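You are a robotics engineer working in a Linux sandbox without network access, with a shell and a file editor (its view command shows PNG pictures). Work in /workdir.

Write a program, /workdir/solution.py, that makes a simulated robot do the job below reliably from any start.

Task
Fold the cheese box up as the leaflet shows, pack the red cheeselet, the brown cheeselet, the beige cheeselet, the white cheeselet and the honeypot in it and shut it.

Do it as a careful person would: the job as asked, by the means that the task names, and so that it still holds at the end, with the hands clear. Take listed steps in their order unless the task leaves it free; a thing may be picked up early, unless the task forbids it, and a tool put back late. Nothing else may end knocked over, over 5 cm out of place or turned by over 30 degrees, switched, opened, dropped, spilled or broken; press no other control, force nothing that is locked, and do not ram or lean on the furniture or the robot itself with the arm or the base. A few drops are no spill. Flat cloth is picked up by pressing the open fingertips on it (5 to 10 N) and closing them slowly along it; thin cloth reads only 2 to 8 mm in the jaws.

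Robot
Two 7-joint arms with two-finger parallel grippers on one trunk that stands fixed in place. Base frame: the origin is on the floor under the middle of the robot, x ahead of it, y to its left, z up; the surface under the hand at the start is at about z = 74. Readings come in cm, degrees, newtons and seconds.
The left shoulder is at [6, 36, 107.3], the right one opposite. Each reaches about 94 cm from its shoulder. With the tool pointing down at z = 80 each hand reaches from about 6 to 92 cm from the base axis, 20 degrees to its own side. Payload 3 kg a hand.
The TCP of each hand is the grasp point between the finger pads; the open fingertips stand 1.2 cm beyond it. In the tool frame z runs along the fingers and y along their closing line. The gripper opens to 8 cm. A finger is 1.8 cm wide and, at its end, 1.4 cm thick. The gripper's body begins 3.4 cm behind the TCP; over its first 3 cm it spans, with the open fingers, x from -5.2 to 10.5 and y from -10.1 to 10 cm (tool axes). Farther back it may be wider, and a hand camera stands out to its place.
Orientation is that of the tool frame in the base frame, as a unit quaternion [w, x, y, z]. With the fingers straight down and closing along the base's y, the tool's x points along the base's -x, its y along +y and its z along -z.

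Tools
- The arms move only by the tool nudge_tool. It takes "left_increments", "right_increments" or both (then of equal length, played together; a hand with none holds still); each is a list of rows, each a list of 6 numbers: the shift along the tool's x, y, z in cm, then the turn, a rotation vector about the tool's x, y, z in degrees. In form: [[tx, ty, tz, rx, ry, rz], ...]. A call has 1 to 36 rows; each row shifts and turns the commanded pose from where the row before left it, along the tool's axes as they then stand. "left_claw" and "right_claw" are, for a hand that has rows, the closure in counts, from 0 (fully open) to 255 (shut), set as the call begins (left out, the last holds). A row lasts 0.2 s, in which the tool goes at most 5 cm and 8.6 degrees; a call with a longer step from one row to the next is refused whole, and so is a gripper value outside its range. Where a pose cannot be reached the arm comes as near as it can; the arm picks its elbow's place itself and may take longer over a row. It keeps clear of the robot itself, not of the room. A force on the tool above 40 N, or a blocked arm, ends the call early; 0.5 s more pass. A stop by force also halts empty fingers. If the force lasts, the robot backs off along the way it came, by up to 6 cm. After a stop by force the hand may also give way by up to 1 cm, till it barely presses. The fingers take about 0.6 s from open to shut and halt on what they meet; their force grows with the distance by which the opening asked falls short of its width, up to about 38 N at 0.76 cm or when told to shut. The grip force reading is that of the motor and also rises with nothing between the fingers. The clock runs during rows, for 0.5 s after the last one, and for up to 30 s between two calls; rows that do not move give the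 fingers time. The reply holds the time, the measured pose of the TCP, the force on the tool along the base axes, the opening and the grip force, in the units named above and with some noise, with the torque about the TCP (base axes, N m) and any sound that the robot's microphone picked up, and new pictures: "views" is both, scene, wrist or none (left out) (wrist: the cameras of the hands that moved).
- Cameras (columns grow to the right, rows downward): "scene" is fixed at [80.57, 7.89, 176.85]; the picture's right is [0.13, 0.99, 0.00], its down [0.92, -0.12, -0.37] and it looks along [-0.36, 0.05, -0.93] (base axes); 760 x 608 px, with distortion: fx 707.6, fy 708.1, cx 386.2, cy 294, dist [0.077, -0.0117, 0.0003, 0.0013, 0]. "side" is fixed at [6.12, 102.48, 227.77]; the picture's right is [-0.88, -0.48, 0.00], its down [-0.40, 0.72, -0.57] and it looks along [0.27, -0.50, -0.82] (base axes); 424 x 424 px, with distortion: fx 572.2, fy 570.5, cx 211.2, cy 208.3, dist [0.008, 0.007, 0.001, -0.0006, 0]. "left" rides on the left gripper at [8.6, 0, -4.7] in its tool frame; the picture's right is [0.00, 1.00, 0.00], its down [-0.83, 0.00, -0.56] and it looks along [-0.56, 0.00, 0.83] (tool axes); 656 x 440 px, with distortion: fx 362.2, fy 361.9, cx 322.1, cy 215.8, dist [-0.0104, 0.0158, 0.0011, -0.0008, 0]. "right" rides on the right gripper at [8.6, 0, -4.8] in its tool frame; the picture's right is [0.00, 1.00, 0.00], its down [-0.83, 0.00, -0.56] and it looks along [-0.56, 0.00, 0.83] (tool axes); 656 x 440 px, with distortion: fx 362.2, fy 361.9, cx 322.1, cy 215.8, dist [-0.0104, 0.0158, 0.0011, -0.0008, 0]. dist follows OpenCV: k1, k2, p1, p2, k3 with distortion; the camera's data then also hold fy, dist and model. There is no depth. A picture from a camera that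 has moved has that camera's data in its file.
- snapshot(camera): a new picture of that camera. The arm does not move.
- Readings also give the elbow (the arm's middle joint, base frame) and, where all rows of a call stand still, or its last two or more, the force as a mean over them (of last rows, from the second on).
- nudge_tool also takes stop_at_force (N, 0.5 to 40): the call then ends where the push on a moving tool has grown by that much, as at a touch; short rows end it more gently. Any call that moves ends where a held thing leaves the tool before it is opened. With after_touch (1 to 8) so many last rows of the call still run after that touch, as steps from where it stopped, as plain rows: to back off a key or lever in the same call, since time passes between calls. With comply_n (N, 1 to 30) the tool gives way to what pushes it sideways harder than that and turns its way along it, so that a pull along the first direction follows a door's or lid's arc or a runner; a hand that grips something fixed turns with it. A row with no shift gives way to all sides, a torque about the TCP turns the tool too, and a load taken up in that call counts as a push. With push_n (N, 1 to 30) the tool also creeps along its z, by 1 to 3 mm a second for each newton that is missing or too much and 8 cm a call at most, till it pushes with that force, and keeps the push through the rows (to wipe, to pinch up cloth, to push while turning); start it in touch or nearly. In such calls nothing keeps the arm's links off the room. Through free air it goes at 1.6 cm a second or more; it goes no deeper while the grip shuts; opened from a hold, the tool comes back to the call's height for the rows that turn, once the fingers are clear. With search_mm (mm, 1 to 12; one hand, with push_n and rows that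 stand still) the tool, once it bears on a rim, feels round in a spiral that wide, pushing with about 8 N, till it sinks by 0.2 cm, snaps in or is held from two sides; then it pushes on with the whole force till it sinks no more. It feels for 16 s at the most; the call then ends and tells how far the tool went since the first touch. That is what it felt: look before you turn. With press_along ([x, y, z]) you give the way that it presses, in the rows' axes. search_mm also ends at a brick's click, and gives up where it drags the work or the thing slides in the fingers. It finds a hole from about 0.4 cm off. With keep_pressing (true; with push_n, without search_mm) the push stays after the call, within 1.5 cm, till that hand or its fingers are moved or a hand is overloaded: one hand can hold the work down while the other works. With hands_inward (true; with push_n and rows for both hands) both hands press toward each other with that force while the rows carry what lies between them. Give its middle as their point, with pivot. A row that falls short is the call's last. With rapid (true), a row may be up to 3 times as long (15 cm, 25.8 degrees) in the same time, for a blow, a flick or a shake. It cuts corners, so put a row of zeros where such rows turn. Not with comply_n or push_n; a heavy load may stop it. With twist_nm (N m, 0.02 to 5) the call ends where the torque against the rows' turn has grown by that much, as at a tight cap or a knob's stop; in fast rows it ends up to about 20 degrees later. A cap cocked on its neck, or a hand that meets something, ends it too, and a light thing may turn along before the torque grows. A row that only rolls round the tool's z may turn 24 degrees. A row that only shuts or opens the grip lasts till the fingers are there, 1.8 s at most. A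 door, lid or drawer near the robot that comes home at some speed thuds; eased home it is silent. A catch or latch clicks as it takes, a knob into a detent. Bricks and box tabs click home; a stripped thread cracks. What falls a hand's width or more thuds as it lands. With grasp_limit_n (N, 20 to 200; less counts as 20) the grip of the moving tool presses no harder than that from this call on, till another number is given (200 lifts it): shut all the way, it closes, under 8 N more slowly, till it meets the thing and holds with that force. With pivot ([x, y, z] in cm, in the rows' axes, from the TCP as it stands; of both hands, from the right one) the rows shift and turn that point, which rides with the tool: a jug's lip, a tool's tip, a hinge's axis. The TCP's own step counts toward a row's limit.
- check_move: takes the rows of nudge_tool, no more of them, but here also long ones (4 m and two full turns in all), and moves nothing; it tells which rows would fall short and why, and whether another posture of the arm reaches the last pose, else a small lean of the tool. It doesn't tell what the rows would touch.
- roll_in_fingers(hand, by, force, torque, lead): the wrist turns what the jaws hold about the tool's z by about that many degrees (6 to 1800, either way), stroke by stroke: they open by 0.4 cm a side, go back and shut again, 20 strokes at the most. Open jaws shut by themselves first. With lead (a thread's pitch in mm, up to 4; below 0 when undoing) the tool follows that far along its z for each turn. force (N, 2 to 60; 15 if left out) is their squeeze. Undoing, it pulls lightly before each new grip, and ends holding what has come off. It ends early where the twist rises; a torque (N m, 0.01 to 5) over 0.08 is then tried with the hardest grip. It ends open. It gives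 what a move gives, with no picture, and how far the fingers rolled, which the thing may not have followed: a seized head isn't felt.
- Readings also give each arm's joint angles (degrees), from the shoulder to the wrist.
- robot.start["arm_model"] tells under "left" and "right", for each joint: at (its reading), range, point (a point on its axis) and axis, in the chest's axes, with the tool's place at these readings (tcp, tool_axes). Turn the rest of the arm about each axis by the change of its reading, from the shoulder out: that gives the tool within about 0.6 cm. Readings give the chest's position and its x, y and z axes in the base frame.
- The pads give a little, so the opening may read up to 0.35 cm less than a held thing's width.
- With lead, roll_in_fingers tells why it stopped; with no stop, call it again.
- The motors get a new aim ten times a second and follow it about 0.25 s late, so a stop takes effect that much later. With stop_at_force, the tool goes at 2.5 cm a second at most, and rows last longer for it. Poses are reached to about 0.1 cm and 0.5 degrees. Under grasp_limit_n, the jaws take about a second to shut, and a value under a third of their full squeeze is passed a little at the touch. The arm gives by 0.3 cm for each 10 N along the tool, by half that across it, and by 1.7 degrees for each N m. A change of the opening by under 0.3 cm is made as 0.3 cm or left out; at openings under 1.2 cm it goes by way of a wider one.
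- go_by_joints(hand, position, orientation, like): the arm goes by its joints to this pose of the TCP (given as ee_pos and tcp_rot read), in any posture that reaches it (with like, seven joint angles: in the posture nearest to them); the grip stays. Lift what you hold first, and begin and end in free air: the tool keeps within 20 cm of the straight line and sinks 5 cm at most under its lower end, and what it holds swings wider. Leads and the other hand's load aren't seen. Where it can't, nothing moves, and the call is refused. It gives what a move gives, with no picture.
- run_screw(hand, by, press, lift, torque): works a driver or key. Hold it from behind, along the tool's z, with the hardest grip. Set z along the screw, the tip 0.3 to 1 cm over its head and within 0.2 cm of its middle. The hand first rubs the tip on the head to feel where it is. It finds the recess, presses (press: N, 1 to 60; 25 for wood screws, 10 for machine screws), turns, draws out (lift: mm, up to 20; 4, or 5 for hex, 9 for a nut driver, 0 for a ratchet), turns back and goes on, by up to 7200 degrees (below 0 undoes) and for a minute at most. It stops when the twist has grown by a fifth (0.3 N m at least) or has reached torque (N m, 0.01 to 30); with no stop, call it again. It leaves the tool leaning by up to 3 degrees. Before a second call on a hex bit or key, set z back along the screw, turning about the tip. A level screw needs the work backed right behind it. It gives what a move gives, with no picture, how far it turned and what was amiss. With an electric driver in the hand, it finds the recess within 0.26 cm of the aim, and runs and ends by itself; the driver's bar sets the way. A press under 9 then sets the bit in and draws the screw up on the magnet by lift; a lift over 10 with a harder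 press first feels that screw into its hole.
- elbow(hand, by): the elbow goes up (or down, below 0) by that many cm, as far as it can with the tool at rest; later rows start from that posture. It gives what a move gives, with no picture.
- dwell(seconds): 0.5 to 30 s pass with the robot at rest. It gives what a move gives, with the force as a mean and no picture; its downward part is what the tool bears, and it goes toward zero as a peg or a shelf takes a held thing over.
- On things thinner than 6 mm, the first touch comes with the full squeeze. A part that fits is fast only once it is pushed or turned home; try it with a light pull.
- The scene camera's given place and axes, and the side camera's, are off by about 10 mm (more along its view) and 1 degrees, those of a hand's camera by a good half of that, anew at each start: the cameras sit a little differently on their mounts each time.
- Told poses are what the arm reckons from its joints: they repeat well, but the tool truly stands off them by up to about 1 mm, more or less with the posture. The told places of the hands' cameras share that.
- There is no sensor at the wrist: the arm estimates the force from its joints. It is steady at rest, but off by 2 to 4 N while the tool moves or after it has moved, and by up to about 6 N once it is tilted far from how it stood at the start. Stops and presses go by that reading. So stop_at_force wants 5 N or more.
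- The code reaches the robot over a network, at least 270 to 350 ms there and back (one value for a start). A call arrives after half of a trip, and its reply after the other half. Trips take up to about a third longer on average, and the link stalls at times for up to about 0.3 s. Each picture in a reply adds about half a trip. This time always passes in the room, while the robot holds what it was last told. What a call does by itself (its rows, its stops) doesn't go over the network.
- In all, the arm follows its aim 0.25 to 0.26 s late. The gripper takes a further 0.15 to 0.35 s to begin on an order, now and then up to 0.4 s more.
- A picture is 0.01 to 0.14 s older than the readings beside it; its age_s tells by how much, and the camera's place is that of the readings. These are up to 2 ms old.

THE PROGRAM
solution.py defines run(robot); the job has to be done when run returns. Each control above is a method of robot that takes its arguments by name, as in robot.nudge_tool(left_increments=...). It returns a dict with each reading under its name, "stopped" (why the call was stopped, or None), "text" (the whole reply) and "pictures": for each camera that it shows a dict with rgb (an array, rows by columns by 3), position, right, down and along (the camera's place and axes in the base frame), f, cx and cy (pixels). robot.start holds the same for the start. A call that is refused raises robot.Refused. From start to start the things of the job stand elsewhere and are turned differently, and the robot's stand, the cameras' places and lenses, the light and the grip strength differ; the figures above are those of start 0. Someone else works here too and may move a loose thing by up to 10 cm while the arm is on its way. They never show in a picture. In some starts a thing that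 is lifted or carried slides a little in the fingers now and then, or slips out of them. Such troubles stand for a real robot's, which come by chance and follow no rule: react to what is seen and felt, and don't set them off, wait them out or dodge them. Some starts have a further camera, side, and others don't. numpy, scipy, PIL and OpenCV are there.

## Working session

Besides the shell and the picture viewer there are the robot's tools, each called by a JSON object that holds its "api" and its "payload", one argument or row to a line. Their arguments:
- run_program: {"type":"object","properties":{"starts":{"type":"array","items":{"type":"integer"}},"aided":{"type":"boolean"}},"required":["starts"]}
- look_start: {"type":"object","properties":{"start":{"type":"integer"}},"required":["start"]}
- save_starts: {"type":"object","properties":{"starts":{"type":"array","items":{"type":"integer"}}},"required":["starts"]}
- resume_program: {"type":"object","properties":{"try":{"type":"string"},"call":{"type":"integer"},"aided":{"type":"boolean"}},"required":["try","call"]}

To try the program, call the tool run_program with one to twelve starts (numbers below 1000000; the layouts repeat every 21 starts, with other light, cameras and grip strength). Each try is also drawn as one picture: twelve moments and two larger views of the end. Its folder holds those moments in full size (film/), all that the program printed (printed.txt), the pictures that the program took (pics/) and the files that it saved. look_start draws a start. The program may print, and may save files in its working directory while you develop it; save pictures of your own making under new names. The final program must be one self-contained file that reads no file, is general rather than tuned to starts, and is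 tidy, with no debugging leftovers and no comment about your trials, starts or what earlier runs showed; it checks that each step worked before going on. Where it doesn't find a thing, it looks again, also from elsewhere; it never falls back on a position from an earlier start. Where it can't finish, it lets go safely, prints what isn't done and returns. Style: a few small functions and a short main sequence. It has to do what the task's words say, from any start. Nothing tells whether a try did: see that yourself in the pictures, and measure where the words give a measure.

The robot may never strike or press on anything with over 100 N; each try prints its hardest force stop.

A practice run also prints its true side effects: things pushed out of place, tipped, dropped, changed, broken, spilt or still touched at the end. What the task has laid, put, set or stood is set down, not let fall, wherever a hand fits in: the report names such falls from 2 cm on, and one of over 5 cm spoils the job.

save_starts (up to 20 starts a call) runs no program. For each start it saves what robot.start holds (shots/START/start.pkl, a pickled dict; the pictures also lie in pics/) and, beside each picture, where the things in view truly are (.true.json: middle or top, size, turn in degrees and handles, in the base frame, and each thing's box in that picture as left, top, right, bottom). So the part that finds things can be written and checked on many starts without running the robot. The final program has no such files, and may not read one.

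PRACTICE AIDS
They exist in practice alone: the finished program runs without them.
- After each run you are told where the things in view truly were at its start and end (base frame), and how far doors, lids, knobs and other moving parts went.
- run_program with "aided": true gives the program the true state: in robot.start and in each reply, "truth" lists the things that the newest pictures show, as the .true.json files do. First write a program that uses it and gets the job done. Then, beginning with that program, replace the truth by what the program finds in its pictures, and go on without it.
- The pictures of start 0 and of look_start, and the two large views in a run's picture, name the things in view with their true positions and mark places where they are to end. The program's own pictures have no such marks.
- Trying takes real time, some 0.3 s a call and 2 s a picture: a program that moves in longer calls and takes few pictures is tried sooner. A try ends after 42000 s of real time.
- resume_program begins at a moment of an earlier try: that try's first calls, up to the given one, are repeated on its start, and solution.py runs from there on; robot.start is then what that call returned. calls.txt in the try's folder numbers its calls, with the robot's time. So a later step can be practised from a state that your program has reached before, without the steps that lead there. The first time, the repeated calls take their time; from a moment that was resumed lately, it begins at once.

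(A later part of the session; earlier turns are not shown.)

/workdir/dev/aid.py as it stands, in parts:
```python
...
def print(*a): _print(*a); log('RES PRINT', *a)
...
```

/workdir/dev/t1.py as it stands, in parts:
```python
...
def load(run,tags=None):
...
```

```bash
cd /workdir && cat src/4_fold.py src/5_main.py
```

```text
def ray(angle):
    """The direction that rises from V by this angle."""
    return cos(angle) * V + sin(angle) * UP


def swung(pose, pivot, out, angle):
    """The pose after a turn about a level axis through the pivot that raises the direction out by this angle."""
    spin = turn(np.cross(out, UP), angle)
    return pivot + spin @ (pose[0] - pivot), spin @ pose[1]


def hold(hand, box, u, v, camera, gap=8, lean=0):
    """Presses the card on the table with the open fingers, and eases off any sideways force."""
    hand.reach(box.tool([u, v, 1.5], camera, -sin(lean) * camera - cos(lean) * UP), gap=gap)
    if not hand.feel(-2 * UP):
        raise Failed("there was no card to hold down")
    hand.press(14)
    for _ in range(2):
        hand.press(14, hand.force * [0.02, 0.02, 0])


def lift_edge(hand, box, hinge, out, edge, camera, top, preload, gap=0, wait=0):
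    """Raises a card's edge (its distance and height from the hinge) about the hinge, by the friction of a finger's back."""
    width, height = edge
    hand.reach(box.tool(hinge + (width + FINGER + gap / 2 + 0.7) * out + 0.6 * UP, camera), gap=gap)
    out = box.axes @ out
    if not hand.touch_table():
        raise Failed("there is no table beside the card")
    hand.shift(0.1 * UP)
    if not hand.feel(-1.6 * out):
        raise Failed("the fingers did not meet the card's edge")
    touch, axes = hand.aim[0] - 0.1 * UP, hand.aim[1]

    def at(angle, depth):
        return swung((touch - depth * out, axes), touch - width * out - height * UP, out, angle)[0], axes

    hand.move(at(0, preload), step=0.2)
    hand.move(*[at(angle, preload) for angle in (*span(25 / width, 10, 25 / width), *span(12, top, 3))])
    hand.wait(wait)
    hand.move(*[at(angle, preload * (4 * angle / top - 3)) for angle in span(top, top / 2, 3)])
    hand.shift(1.2 * out + 0.6 * UP, step=0.5)


def fold_over(hand, box, hinge, out, width, start, goal, wait):
    """Pushes a slightly raised panel well past upright and keeps it there, so that it springs back to upright."""
    lap = min(width * sin(start) - 0.15, 1.6)

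    def at(angle, lead=0.0):
        short = np.interp(angle, [60, 90, 160], [lap, 0.7, 1.1])
        radius, drop = (width - short, 0) if angle > 90 else (width, short)
        height = radius * sin(angle) + CARD / 2 * (1 - cos(angle)) - drop
        return box.tool(hinge + (radius * cos(angle) + CARD / 2 * sin(angle) + FINGER - lead) * out + max(height, 0.15) * UP, V)

    hand.reach(at(start, -1.0), gap=0)
    hand.move(*[at(angle, np.interp(angle, [60, 130], [0.45, 0.1])) for angle in span(start, goal, 4.5)], step=0.45)
    hand.wait(wait)
    hand.move(*[at(angle) for angle in span(goal, 90, 8)], at(60))


def start_side(bench, side):
    """Starts a side wall's crease: one hand holds that wall down while the other lifts the rest of the blank."""
    box, raised = bench.box, bench.box.angle["side", -side]
    holder, lifter = (bench.rear, bench.front)[::side]
    edge = 17.3 + 4.85 * cos(raised), 4.85 * sin(raised)
    hold(holder, box, 11.9 * side, 3.2 * side, side * U)
    lift_edge(lifter, box, side * (8.65 * U - 7 * V), -side * U, edge, -side * V, 55, 0.3 + 0.2 * edge[1], wait=15)
    holder.ease(2.4 * UP, 0.2)


def raise_side(bench, side, goal, wait):
    box = bench.box
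    hold(bench.front, box, 0, -18.3, -V)
    fold_over(bench.rear, box, 8.65 * side * U - 3 * V, side * U, 4.85, box.angle["side", side], goal, wait)


def pinch_ear(bench, side):
    """Turns a back ear in, lifting it so that it does not catch on the edge of the back wall."""
    box, hand = bench.box, bench.front

    def at(angle, height):
        along = cos(angle) * V - side * sin(angle) * U
        return box.tool(8.75 * side * U + 8.8 * V + 3.6 * along + height * UP, -along)

    start = box.angle["ear", side, 1]
    hold(bench.rear, box, 0, 29.5, V)
    hand.reach(at(start, 2.2), gap=4)
    hand.grip(0)
    hand.move(at(start, 3.2), at(max(start, 15), 3.2), step=0.3)
    hand.move(*[at(angle, np.interp(angle, [20, 60], [3.2, 2.3])) for angle in (*span(max(start, 20), 100, 5), *span(100, 50, 8))])
    hand.grip(3)


def turn_ear(bench, side, end, goal=140, give=0.7, wait=0):
    """Pushes an ear round, well past square. Till the front is latched, the side wall gives under this push."""
    box, hand = bench.box, bench.front
    start = max(0, box.angle["ear", side, end] - 5)

    def at(angle, away=0.0):
        hinge = np.array([(8.65 + give * min(1, (angle / 110) ** 2)) * side, 8.8 * end, np.interp(angle, [0, 24], [1.8, 3.4])])
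        along, normal = np.array([[-side * sin(angle), end * cos(angle), 0], [side * cos(angle), end * sin(angle), 0]])
        finger = FINGER * abs(cos(angle)) + 0.9 * abs(sin(angle))
        return box.tool(hinge + 4.2 * along + (finger + CARD / 2 + away) * normal, -V)

    hold(bench.rear, box, 0, 29 if end > 0 else 17, V)
    hand.reach(at(start, 2.5), gap=0)
    hand.move(*[at(angle) for angle in (*span(start, start + 24, 4), *span(start + 30, goal, 6))], step=0.6)
    hand.wait(wait)
    hand.move(*[at(angle) for angle in span(goal, 60, 10)])


def start_front(bench):
    hold(bench.rear, bench.box, 0, 15.5, -U)
    lift_edge(bench.front, bench.box, -9.15 * V, -V, (10.3, 0), -U, 60, 0.4, gap=3.3)


def roll_front(bench):
    """Raises the front wall and rolls it over the ears, in strokes that work the ears in under it."""
    box, hand = bench.box, bench.front
    at = lambda v, z: box.tool([0, v - 1.65 - FINGER, z], -U)
    up = lambda angle: at(-9.15 - 10.2 * cos(angle), 10.2 * sin(angle) - 0.95)
    over = lambda first, last: [at(-8.8 + 3.9 * sin(angle), 5.3 + 3.9 * cos(angle)) for angle in span(first, last, 5)]
    hold(bench.rear, box, 0, 15.5, -U)
    start = min(box.angle["front"], 60) - 6
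    hand.reach((up(start)[0] - 1.7 * box.axes @ V, up(start)[1]), 12, gap=3.3)
    hand.move(*[up(angle) for angle in span(start, 96, 4)], *over(10, 90))
    for back in (75, 60, 75):
        hand.move(at(-4.9, 4.8), step=0.15)
        hand.move(*over(90, back), *over(back, 90))
    hand.move(at(-4.9, 4.8), at(-5, 4.2), at(-5, 1.6), step=0.2, stop_at_force=20)
    bench.rear.rise(13)
    latch_front(hand, box)


def latch_front(hand, box):
    """Squeezes and rocks the doubled wall, which lies between the fingers, and presses its tabs home."""
    at = lambda v, lean: box.tool([0, v, 1.2], -U, sin(lean) * V - sin(4) * U - UP)
    hand.move(at(-8.4, 0), gap=2.2, step=0.2)
    hand.move(at(-8.7, 0), gap=0, step=0.2)
    for lean in (8, -3, 8, -3):
        hand.move(*[at(-8.8, lean * part) for part in (1 / 3, 2 / 3, 1, 1)])
    hand.move(at(-8.8, 0))
    hand.grip(4)
    hand.rise(7)
    hand.grip(0)
    hand.feel(-2.5 * UP, force=15)
    hand.press(20)


def grip_wall(hand, pose):
    hand.reach((pose[0] + 3.5 * UP, pose[1]), 9, gap=3)
    hand.move(pose, step=1, stop_at_force=12)
    hand.grip(0)
    if not 0.5 < hand.gap < 1.5:
        raise Failed("the fingers missed the front wall")


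def tip_tray(hand, at, top, step, wait):
    """Tips the gripped tray through these poses and, whatever happens, back down; the other hand lets go on the way."""
    try:
        hand.move(*[at(angle) for angle in span(0, top, step)])
        hand.wait(wait)
    finally:
        reached = np.degrees(Rotation.from_matrix(at(0)[1].T @ hand.aim[1]).magnitude())
        hand.move(*[at(angle) for angle in span(reached, min(reached, 24), 3)])
        hand.other.rise(7)
        hand.move(*[at(angle) for angle in span(min(reached, 24), 0, 3)])
        hand.grip(3)


def start_wing(bench, side):
    """Starts a wing's crease: one hand holds the wing down while the other tips the box about that hinge."""
    box, hand = bench.box, bench.front
    pose = box.tool([-4.5 * side, -8.8, 3], -U, side * sin(15) * U - cos(15) * UP)
    pivot, out = box.point([8.2 * side, 0, CARD / 2]), -side * box.axes @ U
    grip_wall(hand, pose)
    hold(bench.rear, box, 10.9 * side, 23.8, side * U, gap=7, lean=8)
    tip_tray(hand, lambda angle: swung((pose[0] + 0.6 * sin(angle) / cos(angle) * UP, pose[1]), pivot, out, angle), 56, 1.7, 15)


def raise_wing(bench, side, goal, wait):
    box = bench.box
    hold(bench.front, box, 0, 13.2, -U)
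    fold_over(bench.rear, box, 8.2 * side * U + 28.3 * V, side * U, 3.85, box.angle["wing", side], goal, wait)


def raise_back(bench):
    """Creases the back wall: the tray is tipped up about that hinge while the table bears the lid."""
    box, hand = bench.box, bench.rear
    pose = box.tool([0, -8.8, 3], -U, -sin(16) * U - cos(16) * UP)

    def at(angle):
        position, axes = swung(pose, box.point([0, 9.15, CARD / 2]), -box.axes @ V, angle)
        return position + 0.2 * min(1, angle / 10) * UP, axes

    grip_wall(hand, pose)
    tip_tray(hand, at, 90, 3, 20)


def lid_end(wall, slope):
    """Where the flap's hinge is with the back wall and the lid at these slopes."""
    return 9.15 * V + CARD / 2 * UP + 4.91 * ray(wall) + 17.31 * ray(slope)


def bend_flap(bench):
    """Pinches the flap and turns it in. It is left short of square, so that it will press on the front wall."""
    box, hand = bench.box, bench.rear
    wall, slope, start = box.angle["back"], box.angle["back"] + box.angle["lid"], box.angle["flap"]
    end = lid_end(wall, slope)
    at = lambda angle, away=1.1: box.tool(end + away * ray(slope + angle), -U, -ray(slope + angle))
    hand.reach(at(start, 6), end[2] + 8, gap=5)
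    hand.move(at(start), step=1, stop_at_force=10)
    hand.grip(0)
    hand.move(*[at(angle) for angle in (*span(start, 98, 4), *span(98, 54, 4))])
    hand.grip(4)
    hand.move(at(54, 6))


def edge_pose(box, point, shaft):
    """Puts the edge of the fingertips that faces the tray on this point, with the hand rising by this angle."""
    return box.tool(point + 0.9 * ray(shaft - 90), ray(shaft - 90), -ray(shaft))


def lower_lid(bench):
    """Pushes the lid over from behind till it is nearly shut. The other hand squares the tray and keeps it from sliding."""
    box = bench.box = bench.box.changed([*(0.4 * bench.box.axes @ V)[:2], 0])
    front, rear = bench.front, bench.rear
    wall, start = box.angle["back"], box.angle["back"] + box.angle["lid"]
    stop = lambda away: box.tool(-(9.3 + away) * V + 4 * UP - 0.9 * ray(25), -V, ray(-65))

    def at(slope):
        end = lid_end(min(90, wall + 0.86 * (slope - start)), slope)
        return edge_pose(box, end - 2.5 * ray(slope) + CARD / 2 * ray(slope - 90), np.clip(slope - 4, 25, 50))

    position, axes = at(start - 8)
    rear.reach((position - 6 * axes[:, 2], axes), 24, gap=5)
    rear.move((position, axes), step=1.5)
    front.reach(stop(2.5), 9, gap=8)
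    front.move(stop(0), step=0.3)
    rear.move(*[at(slope) for slope in span(start - 8, 132, 3)])
    front.move(stop(10))
    rear.move(edge_pose(box, V + 8 * UP, 50), step=0.6)


def tuck_flap(bench):
    """One finger keeps the lid down and the other guides the flap in, while the other hand backs the back wall."""
    box, front, rear = bench.box, bench.front, bench.rear
    pads = lambda point: box.tool(point + 2.5 * ray(20), -U, -ray(110))

    def on_flap(slope, flap):
        return lid_end(86, slope) + 2.5 * ray(slope + flap) + CARD / 2 * ray(slope + flap - 90)

    start = on_flap(163, 47) - 0.2 * V
    front.move(pads(start - 11 * V + 4 * UP), gap=5)
    front.move(pads(start + 2.5 * UP), pads(start), step=0.5)
    rear.shift(box.axes @ (4 * V + 1.5 * UP), step=1)
    rear.move(edge_pose(box, 12 * V + 10 * UP, 80), edge_pose(box, 11.5 * V + 3.5 * UP, 90))
    rear.move(edge_pose(box, 9.6 * V + 3.5 * UP, 90), step=0.4)
    front.move(*[pads(on_flap(*angles)) for angles in ((163, 70), (162, 90), (162, 106), (167, 106), (170, 106))], step=0.18)
    front.shift(box.axes @ (-1.5 * V), step=0.3)
    front.move(box.tool([0, -7.8, 5.9], -U), step=0.2)
    front.feel(-1.6 * UP, force=10)
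    front.shift(1.5 * UP, step=0.3)
    rear.shift(box.axes @ (3 * V))


def shut_lid(bench):
    lower_lid(bench)
    tuck_flap(bench)


def press_lid(bench):
    bench.front.reach(bench.box.tool([0, -5, 8], -V), 10, gap=0)
    bench.front.feel(-3.4 * UP, force=8)


def ensure(bench, what, done, action, *arguments, hinges=(), tries=3):
    """Takes a step till a look shows that it has worked."""
    for _ in range(tries):
        if done():
            return
        try:
            action(bench, *arguments)
        except (Failed, bench.robot.Refused) as trouble:
            print(f"To {what}: {trouble}.")
            bench.let_go()
        bench.go_home()
        bench.look(hinges)
    if not done():
        raise Failed(f"could not {what}")


def crease(bench, hinge, least, action, *arguments):
    ensure(bench, f"fold the panel {hinge}", lambda: bench.box.angle[hinge] >= least, action, *arguments, hinges=[hinge])


def push_into_place(bench):
    """Sets aside an item that is in the blank's way, or else gives the blank one push."""
    *push, path = plan_push(bench)
    for name, place in bench.items.items():
        if in_the_way(bench, place[None], path)[0]:
            return set_aside(bench, name, path)
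    push_blank(*push, path)


def lay_out(bench):
    choose_place(bench)
    ensure(bench, "push the blank to its place", lambda: misplacement(bench.box, bench.goal) < 1.4, push_into_place, tries=25)
    for name in ITEMS:
        ensure(bench, f"set the {name} aside", lambda: not in_the_way(bench, bench.items[name][None])[0], set_aside, name)


def fold_tray(bench):
    for side in (-1, 1):
        crease(bench, ("side", side), 14, start_side, side)
    for side in (1, -1):
        crease(bench, ("side", side), 45, raise_side, side, 125, 0)
        crease(bench, ("side", side), 83, raise_side, side, 160, 15)
    for side in (1, -1):
        crease(bench, ("ear", side, 1), 25, pinch_ear, side)
        crease(bench, ("ear", side, -1), 62, turn_ear, side, -1)
    crease(bench, "front", 13, start_front)
    ensure(bench, "latch the front wall", lambda: min(bench.box.angle[name] for name in ("front", "top", "inner")) > 80,
           roll_front, hinges=["front", "top", "inner"])
    for side in (-1, 1):
        crease(bench, ("ear", side, 1), 88, turn_ear, side, 1, 165, 0.1, 5)


def fold_lid(bench):
    for side in (1, -1):
        crease(bench, ("wing", side), 14, start_wing, side)
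    for side in (1, -1):
        crease(bench, ("wing", side), 45, raise_wing, side, 125, 0)
        crease(bench, ("wing", side), 85, raise_wing, side, 165, 5)
    crease(bench, "back", 28, raise_back)
    crease(bench, "flap", 42, bend_flap)


def fill(bench):
    for name in ITEMS:
        ensure(bench, f"pack the {name}", lambda: packed(bench, name), pack, name, tries=6)


def shut(bench):
    lid = lambda: bench.box.angle["back"] + bench.box.angle["lid"]
    ensure(bench, "tuck the flap in", lambda: lid() > 170, shut_lid, hinges=["back", "lid", "flap"])
    ensure(bench, "press the lid home", lambda: lid() > 178, press_lid, hinges=["back", "lid", "flap"])


def run(robot):
    bench = Bench(robot)
    steps = {"find the things": Bench.survey, "lay out the blank": lay_out, "fold the tray": fold_tray,
             "fold the lid": fold_lid, "pack the box": fill, "shut the box": shut}
    for done, step in enumerate(steps.values()):
        try:
            step(bench)
        except (Failed, robot.Refused) as trouble:
            print(f"Stopped: {trouble}. Not done: {', '.join(list(steps)[done:])}.")
            bench.let_go()
            return
    print("The box is folded, packed and shut.")
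```

```bash
cd /workdir && cat dev/build dev/aid.py dev/data.py dev/t1.py dev/pp dev/q; ls dev runs | tr '\n' ' '; nproc
```

```text
#!/usr/bin/env python3
# dev/build [aid|truth] [try call] [extra.py]
import sys,glob,pickle,zlib,base64,py_compile,os
os.chdir('/workdir')
a=sys.argv[1:]
s=''.join(open(f).read() for f in sorted(glob.glob('src/[1-9]*.py')))
if a:
    s+=open('dev/aid.py').read()+'USE_TRUTH[0] = %s\n'%(a[0]=='truth')
    extra=[x for x in a if x.endswith('.py')]; a=[x for x in a if not x.endswith('.py')]
    if len(a)>1:
        S=pickle.load(open(glob.glob('runs/%s*'%a[1])[0]+'/states.pkl','rb')); n=int(a[2])
        s+='import zlib, base64\nRESUME = pickle.loads(zlib.decompress(base64.b64decode(%r)))\n'%base64.b64encode(zlib.compress(pickle.dumps(dict(S[n],n=n,table=S['table']))))
    for x in extra: s+=open(x).read()
open('solution.py','w').write(s); py_compile.compile('solution.py',doraise=True)


# ---- development wrapper (not part of the final program) ----
import pickle, re, time as _time
np.set_printoptions(precision=2, suppress=True, linewidth=200)
LOG = open('log.txt', 'w', buffering=1)
def log(*a): LOG.write(' '.join(map(str, a)) + '\n')
FR = [ROOM]
LAST = [None]
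SHOTS = []
def odd(r): return [l for l in r['text'].split('\n') if not l.startswith(('time','left_','right_','chest','stops so far','left joints','right joints','stopped','STOP','taken','truth','picture')) and l.strip() and 'pics/' not in l and not (r['stopped'] and r['stopped'][:30] in l)] or ''
_play = Hand.play
def play(self, rows, gap=None, **o):
    aim = self.aim
    ok = _play(self, rows, gap, **o)
    fr = FR[0]; ax = fr.axes
    log('#%d t%.0f' % (self.robot.n, self.reply['time']), self.name[0].upper(), len(rows), 'tip', fr.local(self.tip()), 'err', (self.pose[0]-aim[0])@ax, 'r%.1f' % np.degrees(Rotation.from_matrix(self.pose[1].T@aim[1]).magnitude()), 'F', (self.force@ax).round(1), 'g%.2f/%.0f' % (self.gap, self.reply[self.name+'_grasp_force']), 'q', np.array(self.reply[self.name+'_joint angles']).round().astype(int), 'oF', (np.array(self.reply[self.other.name+'_ft_force'])@ax).round(1), ('STOP '+self.reply['stopped'][:110] if self.reply['stopped'] else ''), odd(self.reply))
    return ok
Hand.play = play
_BOXES = [(-3,3,-10.1,10.1,-10.5,-3.4),(-5.2,10.5,-2.6,2.6,-9,-3.4),(-5.5,5.5,-5.5,5.5,-25,-10.5)]
_P = np.array([[x,y,z] for c in _BOXES for x in np.linspace(c[0],c[1],5) for y in np.linspace(c[2],c[3],7) for z in np.linspace(c[4],c[5],4)])
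def _clearance(a, b):
    best = 99
    for (p1,r1),(p2,r2) in ((a,b),(b,a)):
        Q = (_P@r1.T+p1-p2)@r2
        for c in _BOXES:
            lo, hi = np.array(c[0::2]), np.array(c[1::2])
            best = min(best, np.linalg.norm(np.maximum(0, np.maximum(lo-Q, Q-hi)), axis=1).min())
    return best
_rows = Hand.rows
def rows(self, poses, step):
    other = self.other.pose; prev = self.aim; m = 99
    for q in poses:
        if min(np.linalg.norm(q[0]-other[0]), np.linalg.norm(prev[0]-other[0])) < 35:
            n = int(np.linalg.norm(q[0]-prev[0])/2.5)+1
            m = min([m]+[_clearance((prev[0]+(q[0]-prev[0])*(i+1)/n, q[1]), other) for i in range(n)])
        prev = q
    if m < 1.5: log('RES CLEARANCE %.1f' % m, self.name, FR[0].local(poses[-1][0]))
    return _rows(self, poses, step)
Hand.rows = rows
TRUTH = {}
class Counted:
    def __init__(self, r, n=0): self.r, self.n, self.start, self.Refused, self.tag = r, n, r.start, r.Refused, ''
    def __getattr__(self, k):
        f = getattr(self.r, k)
        def g(*a, **o):
            self.n += 1
            r = f(*a, **o)
            if k == 'snapshot':
                for t in r.get('truth', []): TRUTH[t['name']] = t
                SHOTS.append(dict(n=self.n, tag=self.tag, camera=o['camera'], truth=r.get('truth'), reply={k: v for k, v in r.items() if k not in ('pictures', 'truth')}))
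                pickle.dump(SHOTS, open('shots.pkl', 'wb'))
            if k != 'nudge_tool' and k != 'check_move' and (odd(r) or r['stopped']): log('#%d' % self.n, k, r['stopped'], str(odd(r))[:200])
            return r
        return g
_view = Bench.view
def view(self, hand):
    v = _view(self, hand); SHOTS[-1].update(tool=hand.pose, gap=hand.gap, mount=hand.mount.copy()); pickle.dump(SHOTS, open('shots.pkl', 'wb')); return v
Bench.view = view
def errors(bench):
    b, t = bench.box, TRUTH.get('cheese box')
    if t: log('RES box', np.array([b.x, b.y, b.yaw]), 'err', np.array([b.x-t['centre'][0], b.y-t['centre'][1], (b.yaw-t['yaw']+180) % 360-180]), ' '.join('%s%s' % (n[:3], (p-TRUTH[n]['centre'][:2]).round(1)) for n, p in bench.items.items() if n in TRUTH))
def tname(key, hand):
    if isinstance(key, str): return 'cheese box ' + dict(front='front wall', top='wall top', inner='inner wall', back='back wall', lid='lid', flap='lid flap')[key]
    lr = 'right' if key[1] * hand > 0 else 'left'
    return 'cheese box %s %s' % (lr, dict(side='side', wing='lid wing', ear=('back' if key[-1] > 0 else 'front') + ' ear')[key[0]])
def short(k): return k[:2].upper() if isinstance(k, str) else k[0][0] + ''.join('+' if x > 0 else '-' for x in k[1:])
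def true_box(hand, old):
    t = TRUTH['cheese box']
    return Box(*t['centre'][:2], t['yaw'], hand, {k: TRUTH[tname(k, hand)]['now'] if k != 'base' and tname(k, hand) in TRUTH else old.angle[k] for k in PANELS})
STATES = {}
USE_TRUTH = [True]
_look = Bench.look
def look(self, hinges=()):
    self.robot.tag = (self.robot.n, list(hinges))
    before = (self.box.x, self.box.y, self.box.yaw, self.box.hand, self.box.angle)
    for n in [n for n in TRUTH if n.startswith('cheese box ')]: del TRUTH[n]
    if USE_TRUTH[0]:
        views = [self.view(h) for h in self.hands]
        t = true_box(self.box.hand, self.box)
        self.box, good = fit(t, views, reaches=(4, 2.5))
        if misplacement(self.box, t) > 0.4: log('RES fit off', misplacement(self.box, t)); self.box = t
        self.items.update({n: np.array(TRUTH[n]['centre'][:2]) for n in ITEMS if n in TRUTH})
    else:
        _look(self, hinges)
    b = self.box
    if 'cheese box' in TRUTH:
        t = true_box(b.hand, b)
        log('RES look #%d t%.0f' % (self.robot.n, max(h.reply['time'] for h in self.hands)), np.array([b.x, b.y, b.yaw]).round(1), 'err', np.array([b.x-t.x, b.y-t.y, (b.yaw-t.yaw+180) % 360-180]).round(1), 'tilt%s' % TRUTH['cheese box']['tilt'] if TRUTH['cheese box']['tilt'] else '',
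            ' '.join('%s%s%.0f%s' % (short(k), '=' if k != 'base' and tname(k, b.hand) in TRUTH else '~', t.angle[k], '(%+.0f)' % (b.angle[k]-t.angle[k]) if abs(b.angle[k]-t.angle[k]) > 2 else '') for k in PANELS if abs(t.angle[k]-before[4][k]) > 2 or abs(b.angle[k]-t.angle[k]) > 4 or k in hinges),
            ' '.join('%s%s' % (n[:3], (p-TRUTH[n]['centre'][:2]).round(1)) for n, p in self.items.items() if n in TRUTH and np.linalg.norm(p-TRUTH[n]['centre'][:2]) > 1))
    else:
        log('RES look #%d t%.0f' % (self.robot.n, max(h.reply['time'] for h in self.hands)), np.array([b.x, b.y, b.yaw]).round(1), ' '.join('%s=%.0f' % (short(k), b.angle[k]) for k in PANELS if abs(b.angle[k]-before[4][k]) > 2 or k in hinges))
    FR[0] = b
    for s in SHOTS[-2:]: s['before'] = before
    pickle.dump(SHOTS, open('shots.pkl', 'wb'))
    STATES[self.robot.n] = dict(box=(b.x, b.y, b.yaw, b.hand, b.angle), goal=(self.goal.x, self.goal.y, self.goal.yaw, self.goal.hand), items=dict(self.items), mounts=[h.mount for h in self.hands])
    STATES['table'] = self.table.__dict__
    pickle.dump(STATES, open('states.pkl', 'wb'))
Bench.look = look
_print = print
def print(*a): _print(*a); log('RES PRINT', *a)
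EXPECT = dict(start_side=lambda s: {('side', s): 19.5}, raise_side=lambda s, g, w: {('side', s): 86 if w else 62, ('ear', s, 1): -13 if w else 0}, turn_ear=lambda s, e, g=140, *a: {('ear', s, e): 75 if g == 140 else 97},
              start_front=lambda: {'front': 26}, roll_front=lambda: {'front': 90, 'top': 87, 'inner': 92, ('side', 1): 89, ('side', -1): 89, ('ear', 1, -1): 90, ('ear', -1, -1): 90},
              start_wing=lambda s: {('wing', s): 22}, raise_wing=lambda s, g, w: {('wing', s): 88 if w else 62}, pinch_ear=lambda s: {('ear', s, 1): 47}, raise_back=lambda: {'back': 34}, bend_flap=lambda: {'flap': 51},
              shut_lid=lambda: dict(back=88, lid=87, flap=90), press_lid=lambda: dict(back=90, lid=90))
def _named(f):
    def g(*a, **o):
        log('RES >', f.__name__, *[x for x in a[1:] if isinstance(x, (int, str))]); f(*a, **o)
        if USE_TRUTH[0] and f.__name__ in EXPECT: a[0].box = a[0].box.changed(angle=EXPECT[f.__name__](*a[1:]))
    g.__name__ = f.__name__
    return g
for _n in 'pinch_ear set_aside push_blank start_side raise_side turn_ear start_front roll_front start_wing raise_wing raise_back bend_flap pack shut_lid press_lid'.split(): globals()[_n] = _named(globals()[_n])
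_run = run
RESUME = None
def run(robot):
    robot = Counted(robot, RESUME['n'] if RESUME else 0); robot.tag = 'survey'
    if RESUME:
        def survey(self):
            self.box, self.goal, self.items = Box(*RESUME['box']), Box(*RESUME['goal']), RESUME['items']
            for h, m in zip(self.hands, RESUME['mounts']): h.mount = m
            self.table = Table.__new__(Table); self.table.__dict__ = RESUME['table']
            self.rear, self.front = self.hands[::self.box.hand]; FR[0] = self.box
        Bench.survey = survey
        if max(RESUME['box'][4].values()) > 10: globals()['lay_out'] = lambda bench: None
    try: _run(robot)
    except Exception:
        import traceback
        for l in traceback.format_exc().split('\n')[-12:]:
            if l.strip(' ~^'): log('RES CRASH', l[:160])
    log('RES END call', robot.n)
def TR(bench, hand, tag, keys=None):
    r = bench.robot.r.snapshot(camera=hand.name); bench.robot.n += 1
    T = {t['name']: t for t in r['truth']}; b = T.get('cheese box', {})
    SHOTS.append(dict(n=bench.robot.n, tag='TR', camera=hand.name, truth=r['truth']))
    log('RES T', tag, 'tip', FR[0].local(hand.tip()), 'F', (hand.force @ FR[0].axes).round(0), 'box', FR[0].local(b['centre']).round(1) if b else '', ' '.join('%s=%.0f' % (short(k), T[tname(k, bench.box.hand)]['now']) for k in PANELS if k != 'base' and tname(k, bench.box.hand) in T and abs(T[tname(k, bench.box.hand)]['now']) > 1.5))
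def TL(bench, tag, cam=None):
    r = bench.robot.r.snapshot(camera=cam or bench.front.name); bench.robot.n += 1
    T = {t['name'][11:]: t for t in r['truth']}; b = T.get('', {})
    SHOTS.append(dict(n=bench.robot.n, tag='TR', camera=cam or bench.front.name, truth=r['truth'])); pickle.dump(SHOTS, open('shots.pkl', 'wb'))
    g = lambda k: '%s%.0f' % (k[:2] + k.split()[-1][:2], T[k]['now']) if k in T else ''
    fr = Frame(*b['centre'][:2], b['yaw'], bench.box.hand) if b else FR[0]
    wall = 'flapmid%s' % fr.local(T['lid flap']['centre'])[1:].round(1) if 'lid flap' in T else ''
    log('RES T', bench.robot.n, tag, 'box', FR[0].local(b['centre'])[:2].round(1) if b else '', b.get('tilt') or '', wall, *[g(k) for k in ('back wall', 'lid', 'lid flap')],
        'rF', (bench.rear.force @ fr.axes).round(0), 'fF', (bench.front.force @ fr.axes).round(0))
import sys,glob,pickle,json,cv2,numpy as np
sys.path.insert(0,'/workdir/dev')
from vis import loadpic
from mont import mont
def shots(run):
    S=pickle.load(open(run+'/shots.pkl','rb'))
    fs=[f for f in sorted(glob.glob(run+'/pics/*.png'),key=lambda f:int(f.split('/')[-1].split('_')[0])) if not f.split('/')[-1].startswith('000')]
    fs=fs[len(fs)-len(S):] if len(fs)>len(S) else fs
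    for s,f in zip(S,fs):
        assert s['camera'] in f,(s['camera'],f)
        s['file']=f
    return S[:len(fs)]
def pic(s): return loadpic(s['file'])
import sys,time; sys.path.insert(0,'dev')
from data import *
exec(open('src/1_core.py').read()+open('src/2_see.py').read()+open('src/3_carry.py').read())
np.set_printoptions(precision=2,suppress=True,linewidth=200)
class H:
    def __init__(s,n): s.name=n; s.mount=np.zeros(6); s.side=1 if n=='left' else -1; s.shoulder=SHOULDER*[1,s.side]
def load(run,tags=None):
    S=shots(run); hs={n:H(n) for n in ('left','right')}; vs=[]; T={}
    for s in S:
        if tags and s['tag'] not in tags: continue
        h=hs[s['camera']]
        tool=s.get('tool') or (ROOM.tool([40,30*h.side,46],-U) if s['tag']=='A' else ROOM.tool([52,33*h.side,30],h.side*V))
        vs.append(View(h,pic(s),tool,s.get('gap',8)))
        for t in s['truth']: T[t['name']]=t
    return hs,vs,T
def draw(v,box,reach=2.5):
    im=v.picture['rgb'][:,:,::-1].copy(); im[np.isnan(v.warmth)]//=2
    f,p,a,free=v.outline(box,reach); q,_=v.rims(box.rims())
    for k in np.where(free)[0]: cv2.circle(im,tuple(np.int32(q[k]*16)),10,(0,255,0) if f[k] else (0,0,255),-1,cv2.LINE_AA,4)
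    return im
if __name__=='__main__':
    ims=[]
    for run in sorted(glob.glob('runs/06[67]_*')):
        hs,vs,T=load(run); t=time.time()
        b=find_blank(vs); t1=time.time()
        b2,g=fit(b,vs,calibrate=True,reaches=(14,7,3.5,2.5))
        tb=T['cheese box']
        print(run[5:],np.array([b.x,b.y,b.yaw]),'err',np.array([b2.x-tb['centre'][0],b2.y-tb['centre'][1],(b2.yaw-tb['yaw']+180)%360-180]),'%.2f'%g,hs['left'].mount,hs['right'].mount,'%.1f %.1f'%(t1-t,time.time()-t1))
        if run[-2:] in('t1','19'): ims+=[draw(v,b2) for v in vs]
    cv2.imwrite('dev/v.png',mont(ims,4,0.75))
#!/usr/bin/env python3
# dev/pp cols scale run n [n...] [run n...]: the pictures of these calls (n-1 and n for a look)
import sys; sys.path.insert(0,'/workdir/dev')
from data import *
ims=[]
for a in sys.argv[3:]:
    if 'start' in a: run=glob.glob('/workdir/runs/'+a)[0]; S=shots(run); continue
    for s in S:
        if s['n']==int(a.rstrip('x')) or (s['n']==int(a.rstrip('x'))-1 and a[-1]!='x'):
            im=cv2.imread(s['file']); cv2.putText(im,'%s %d'%(run.split('/')[-1],s['n']),(5,20),0,0.6,(0,255,255),2); ims.append(im)
cv2.imwrite('/workdir/dev/v.png',mont(ims,int(sys.argv[1]),float(sys.argv[2])))
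#!/bin/bash
# dev/q run [width]: compact result: only troubles and hinge results
for d in /workdir/runs/$1*; do echo "== $(basename $d)"; grep -E "^RES|limit|out of reach" $d/log.txt | grep -v CLEARANCE | sed -E 's/^RES //; s/  +/ /g; s/\[ /[/g; s/ q \[[^]]*\]//; s/ err \[[^]]*\]//; s/ t[0-9]+ / /; s/ cheeselet//g; s/STOP stopped in row ([0-9]+) \((.)[^:]*: the force on the tool pas.*/LIMIT \2/; s/ oF \[[^]]*\]//; s/ r[0-9.]+ F/ F/' | tr '\n' '@' | sed -E 's/@look//g; s/@> /; /g' | tr '@' '\n' | cut -c1-${2:-3000}; done
dev: a.png aid.py arm.py b.png build c2 cl core.py data.py dbg.py e2 ev exp.py exp_full.py fold.py guard.py items.pkl l lg lib0.py m m0.png m12.png m18.png m6.png maps.pkl mk mm mock.py mont.py pp proto_065.py q r rs t1.py t10.py t11.py t12.py t2.py t3.py t4.py t5.py t6.py t7.py t8.py t9.py top.py tr v.png vis.py x.py x_drag.py x_survey.py  runs: 002_start18 003_start18 004_start15 005_start15 006_start15 007_start15 009_start15 010_start15 011_start15 012_start15 013_start15 014_start15 015_start15 016_start15 017_start15 018_start15 019_start15 020_start15 021_start15 022_start15 023_start15 024_start15 025_start15 026_start15 027_start15 028_start15 029_start15 030_start15 031_start15 032_start15 033_start15 034_start15 035_start15 036_start15 037_start15 038_start15 039_start15 040_start15 041_start15 042_start15 043_start15 044_start15 045_start15 046_start15 047_start15 048_start15 049_start15 050_start15 051_start15 052_start15 053_start15 054_start15 055_start15 056_start15 057_start15 058_start15 059_start15 060_start15 061_start15 062_start15 063_start15 064_start15 065_start15 066_start1 066_start8 067_start0 067_start12 067_start16 067_start17 067_start19 067_start2 068_start1 068_start2 069_start15 069_start17 070_start15 070_start17 071_start15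 071_start17 072_start17 073_start17 074_start0 074_start17 074_start19 075_start15 076_start0 076_start17 076_start19 076_start3 076_start4 076_start5 077_start3 078_start3 079_start3 080_start3 2
```

```bash
cd /workdir; dev/q 076_start4; dev/pp 4 0.5 076_start4 $(python3 - <<'E'
import pickle
S=pickle.load(open('/workdir/runs/076_start4/states.pkl','rb'))
k=[n for n in S if n!='table']
print(*k[-14::2])
E
)
```

```text
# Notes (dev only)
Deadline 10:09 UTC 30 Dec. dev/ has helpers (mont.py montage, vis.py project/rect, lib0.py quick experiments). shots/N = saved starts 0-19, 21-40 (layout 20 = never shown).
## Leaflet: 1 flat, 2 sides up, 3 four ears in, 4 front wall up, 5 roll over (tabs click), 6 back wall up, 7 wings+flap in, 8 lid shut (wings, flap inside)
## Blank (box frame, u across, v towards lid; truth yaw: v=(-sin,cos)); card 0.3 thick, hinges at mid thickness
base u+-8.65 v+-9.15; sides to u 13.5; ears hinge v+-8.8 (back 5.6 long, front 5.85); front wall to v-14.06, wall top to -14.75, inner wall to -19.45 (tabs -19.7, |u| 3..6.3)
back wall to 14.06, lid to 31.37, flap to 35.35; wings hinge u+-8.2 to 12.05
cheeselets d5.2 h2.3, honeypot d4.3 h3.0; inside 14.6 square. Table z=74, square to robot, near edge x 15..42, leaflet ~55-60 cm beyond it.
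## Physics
TCP z at touch: table +1.25, card +1.49. Crease: rest ~ 0.6*(max-13deg); 0.43 Ncm/deg for 17 cm crease.
== 076_start4
> set_aside white #32 [63.4 10.8 177.5] ; set_aside beige #50 [63.4 10.8 177.5] ; set_aside red #68 [63.4 10.8 177.5] ; set_aside honeypot #86 [63.4 10.8 177.5] ; push_blank #98 [52.6 9.5 -164.9] ; push_blank #109 [54.2 3.6 -170.3] ; push_blank #120 [52. 3.3 -179.5] ; start_side -1 #148 [51.8 3.7 -179.3] s-~20 ; start_side 1 #176 [52. 3.5 179. ] s+~20 ; raise_side 1 125 0 #198 [51.5 3.6 178. ] s+~62 ; raise_side 1 160 15 #221 [51.2 3.6 176.9] s+~86 e+-=-13 ; raise_side -1 125 0 #243 [52.2 3.5 -179.7] s-~62 ; raise_side -1 160 15 #266 [52.6 3.6 -179.4] s-~86 e--=-13 ; pinch_ear 1 #290 [52.6 3.4 -179. ] e++~47 ; turn_ear 1 -1 #311 [52.8 3.4 -179.3] e+-=75 ; pinch_ear -1 #335 [52.8 3.3 -179.4] e-+~47 ; turn_ear -1 -1 #356 [52.6 3.3 -179.1] e--=74 ; start_front #383 [52.6 3.2 -179.2] FR=19 ; roll_front #424 [52.7 3.2 -179.3] FR=89 TO=90 IN=89 ; turn_ear -1 1 165 5 #447 [52.6 3.2 -179.3] e-+~97 ; turn_ear 1 1 165 5 #470 [52.7 3.1 -179.3] e++~97 ; start_wing 1 #496 [52.7 3. -179.3] w+=21 ; start_wing -1 #522 [52.8 2.6 -178.9] w-=21 ; raise_wing 1 125 0 #544 [53. 2.6 179.7] w+=56 ; raise_wing 1 165 5 #567 [53.1 2.6 178.9] w+=93 ; raise_wing -1 125 0 #589 [52.9 2.7 -179.2] w-=54 ; raise_wing -1 165 5 #612 [52.9 2.7 -178.4] w-=93 ; raise_back #628 [52.9 2.5 -178.2] BA~34 ; bend_flap #641 [52.7 2.6 -178. ] FL=47 ; pack red #659 [52.7 2.6 -178.1] ; pack brown #677 [52.7 2.6 -178.1] ; pack beige #695 [52.7 2.6 -178. ] ; pack white #716 [52.7 2.6 -178.2] ; pack honeypot #737 [52.7 2.6 -178.1] ; shut_lid #768 [52.7 3.7 -177.6] TO=92 IN=87 BA=86 LI=81 FL=88 e-+=89 ; shut_lid
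#774 L 14 tip [0.06 -7.92 8.37] F [1.6 -0.1 3.5] g5.99/0 LIMIT l #799 [52.7 5. -177.6] TO=94 IN=85 BA~88 LI=81 FL=88 ; shut_lid
#804 L 1 tip [0.06 -7.91 8.54] F [2.2 -1.2 -2.5] g5.99/0 LIMIT l
PRINT To tuck the flap in: the left hand fell short (stopped in row 1 (left hand): the force on the tool passed its limit at 40 N (the readings are from after the stop); the commanded pose is now the measured one). #817 [52.7 4.8 -177.6] BA~88 LI=81 FL=88 
PRINT Stopped: could not tuck the flap in. Not done: shut the box.
END call 817
```

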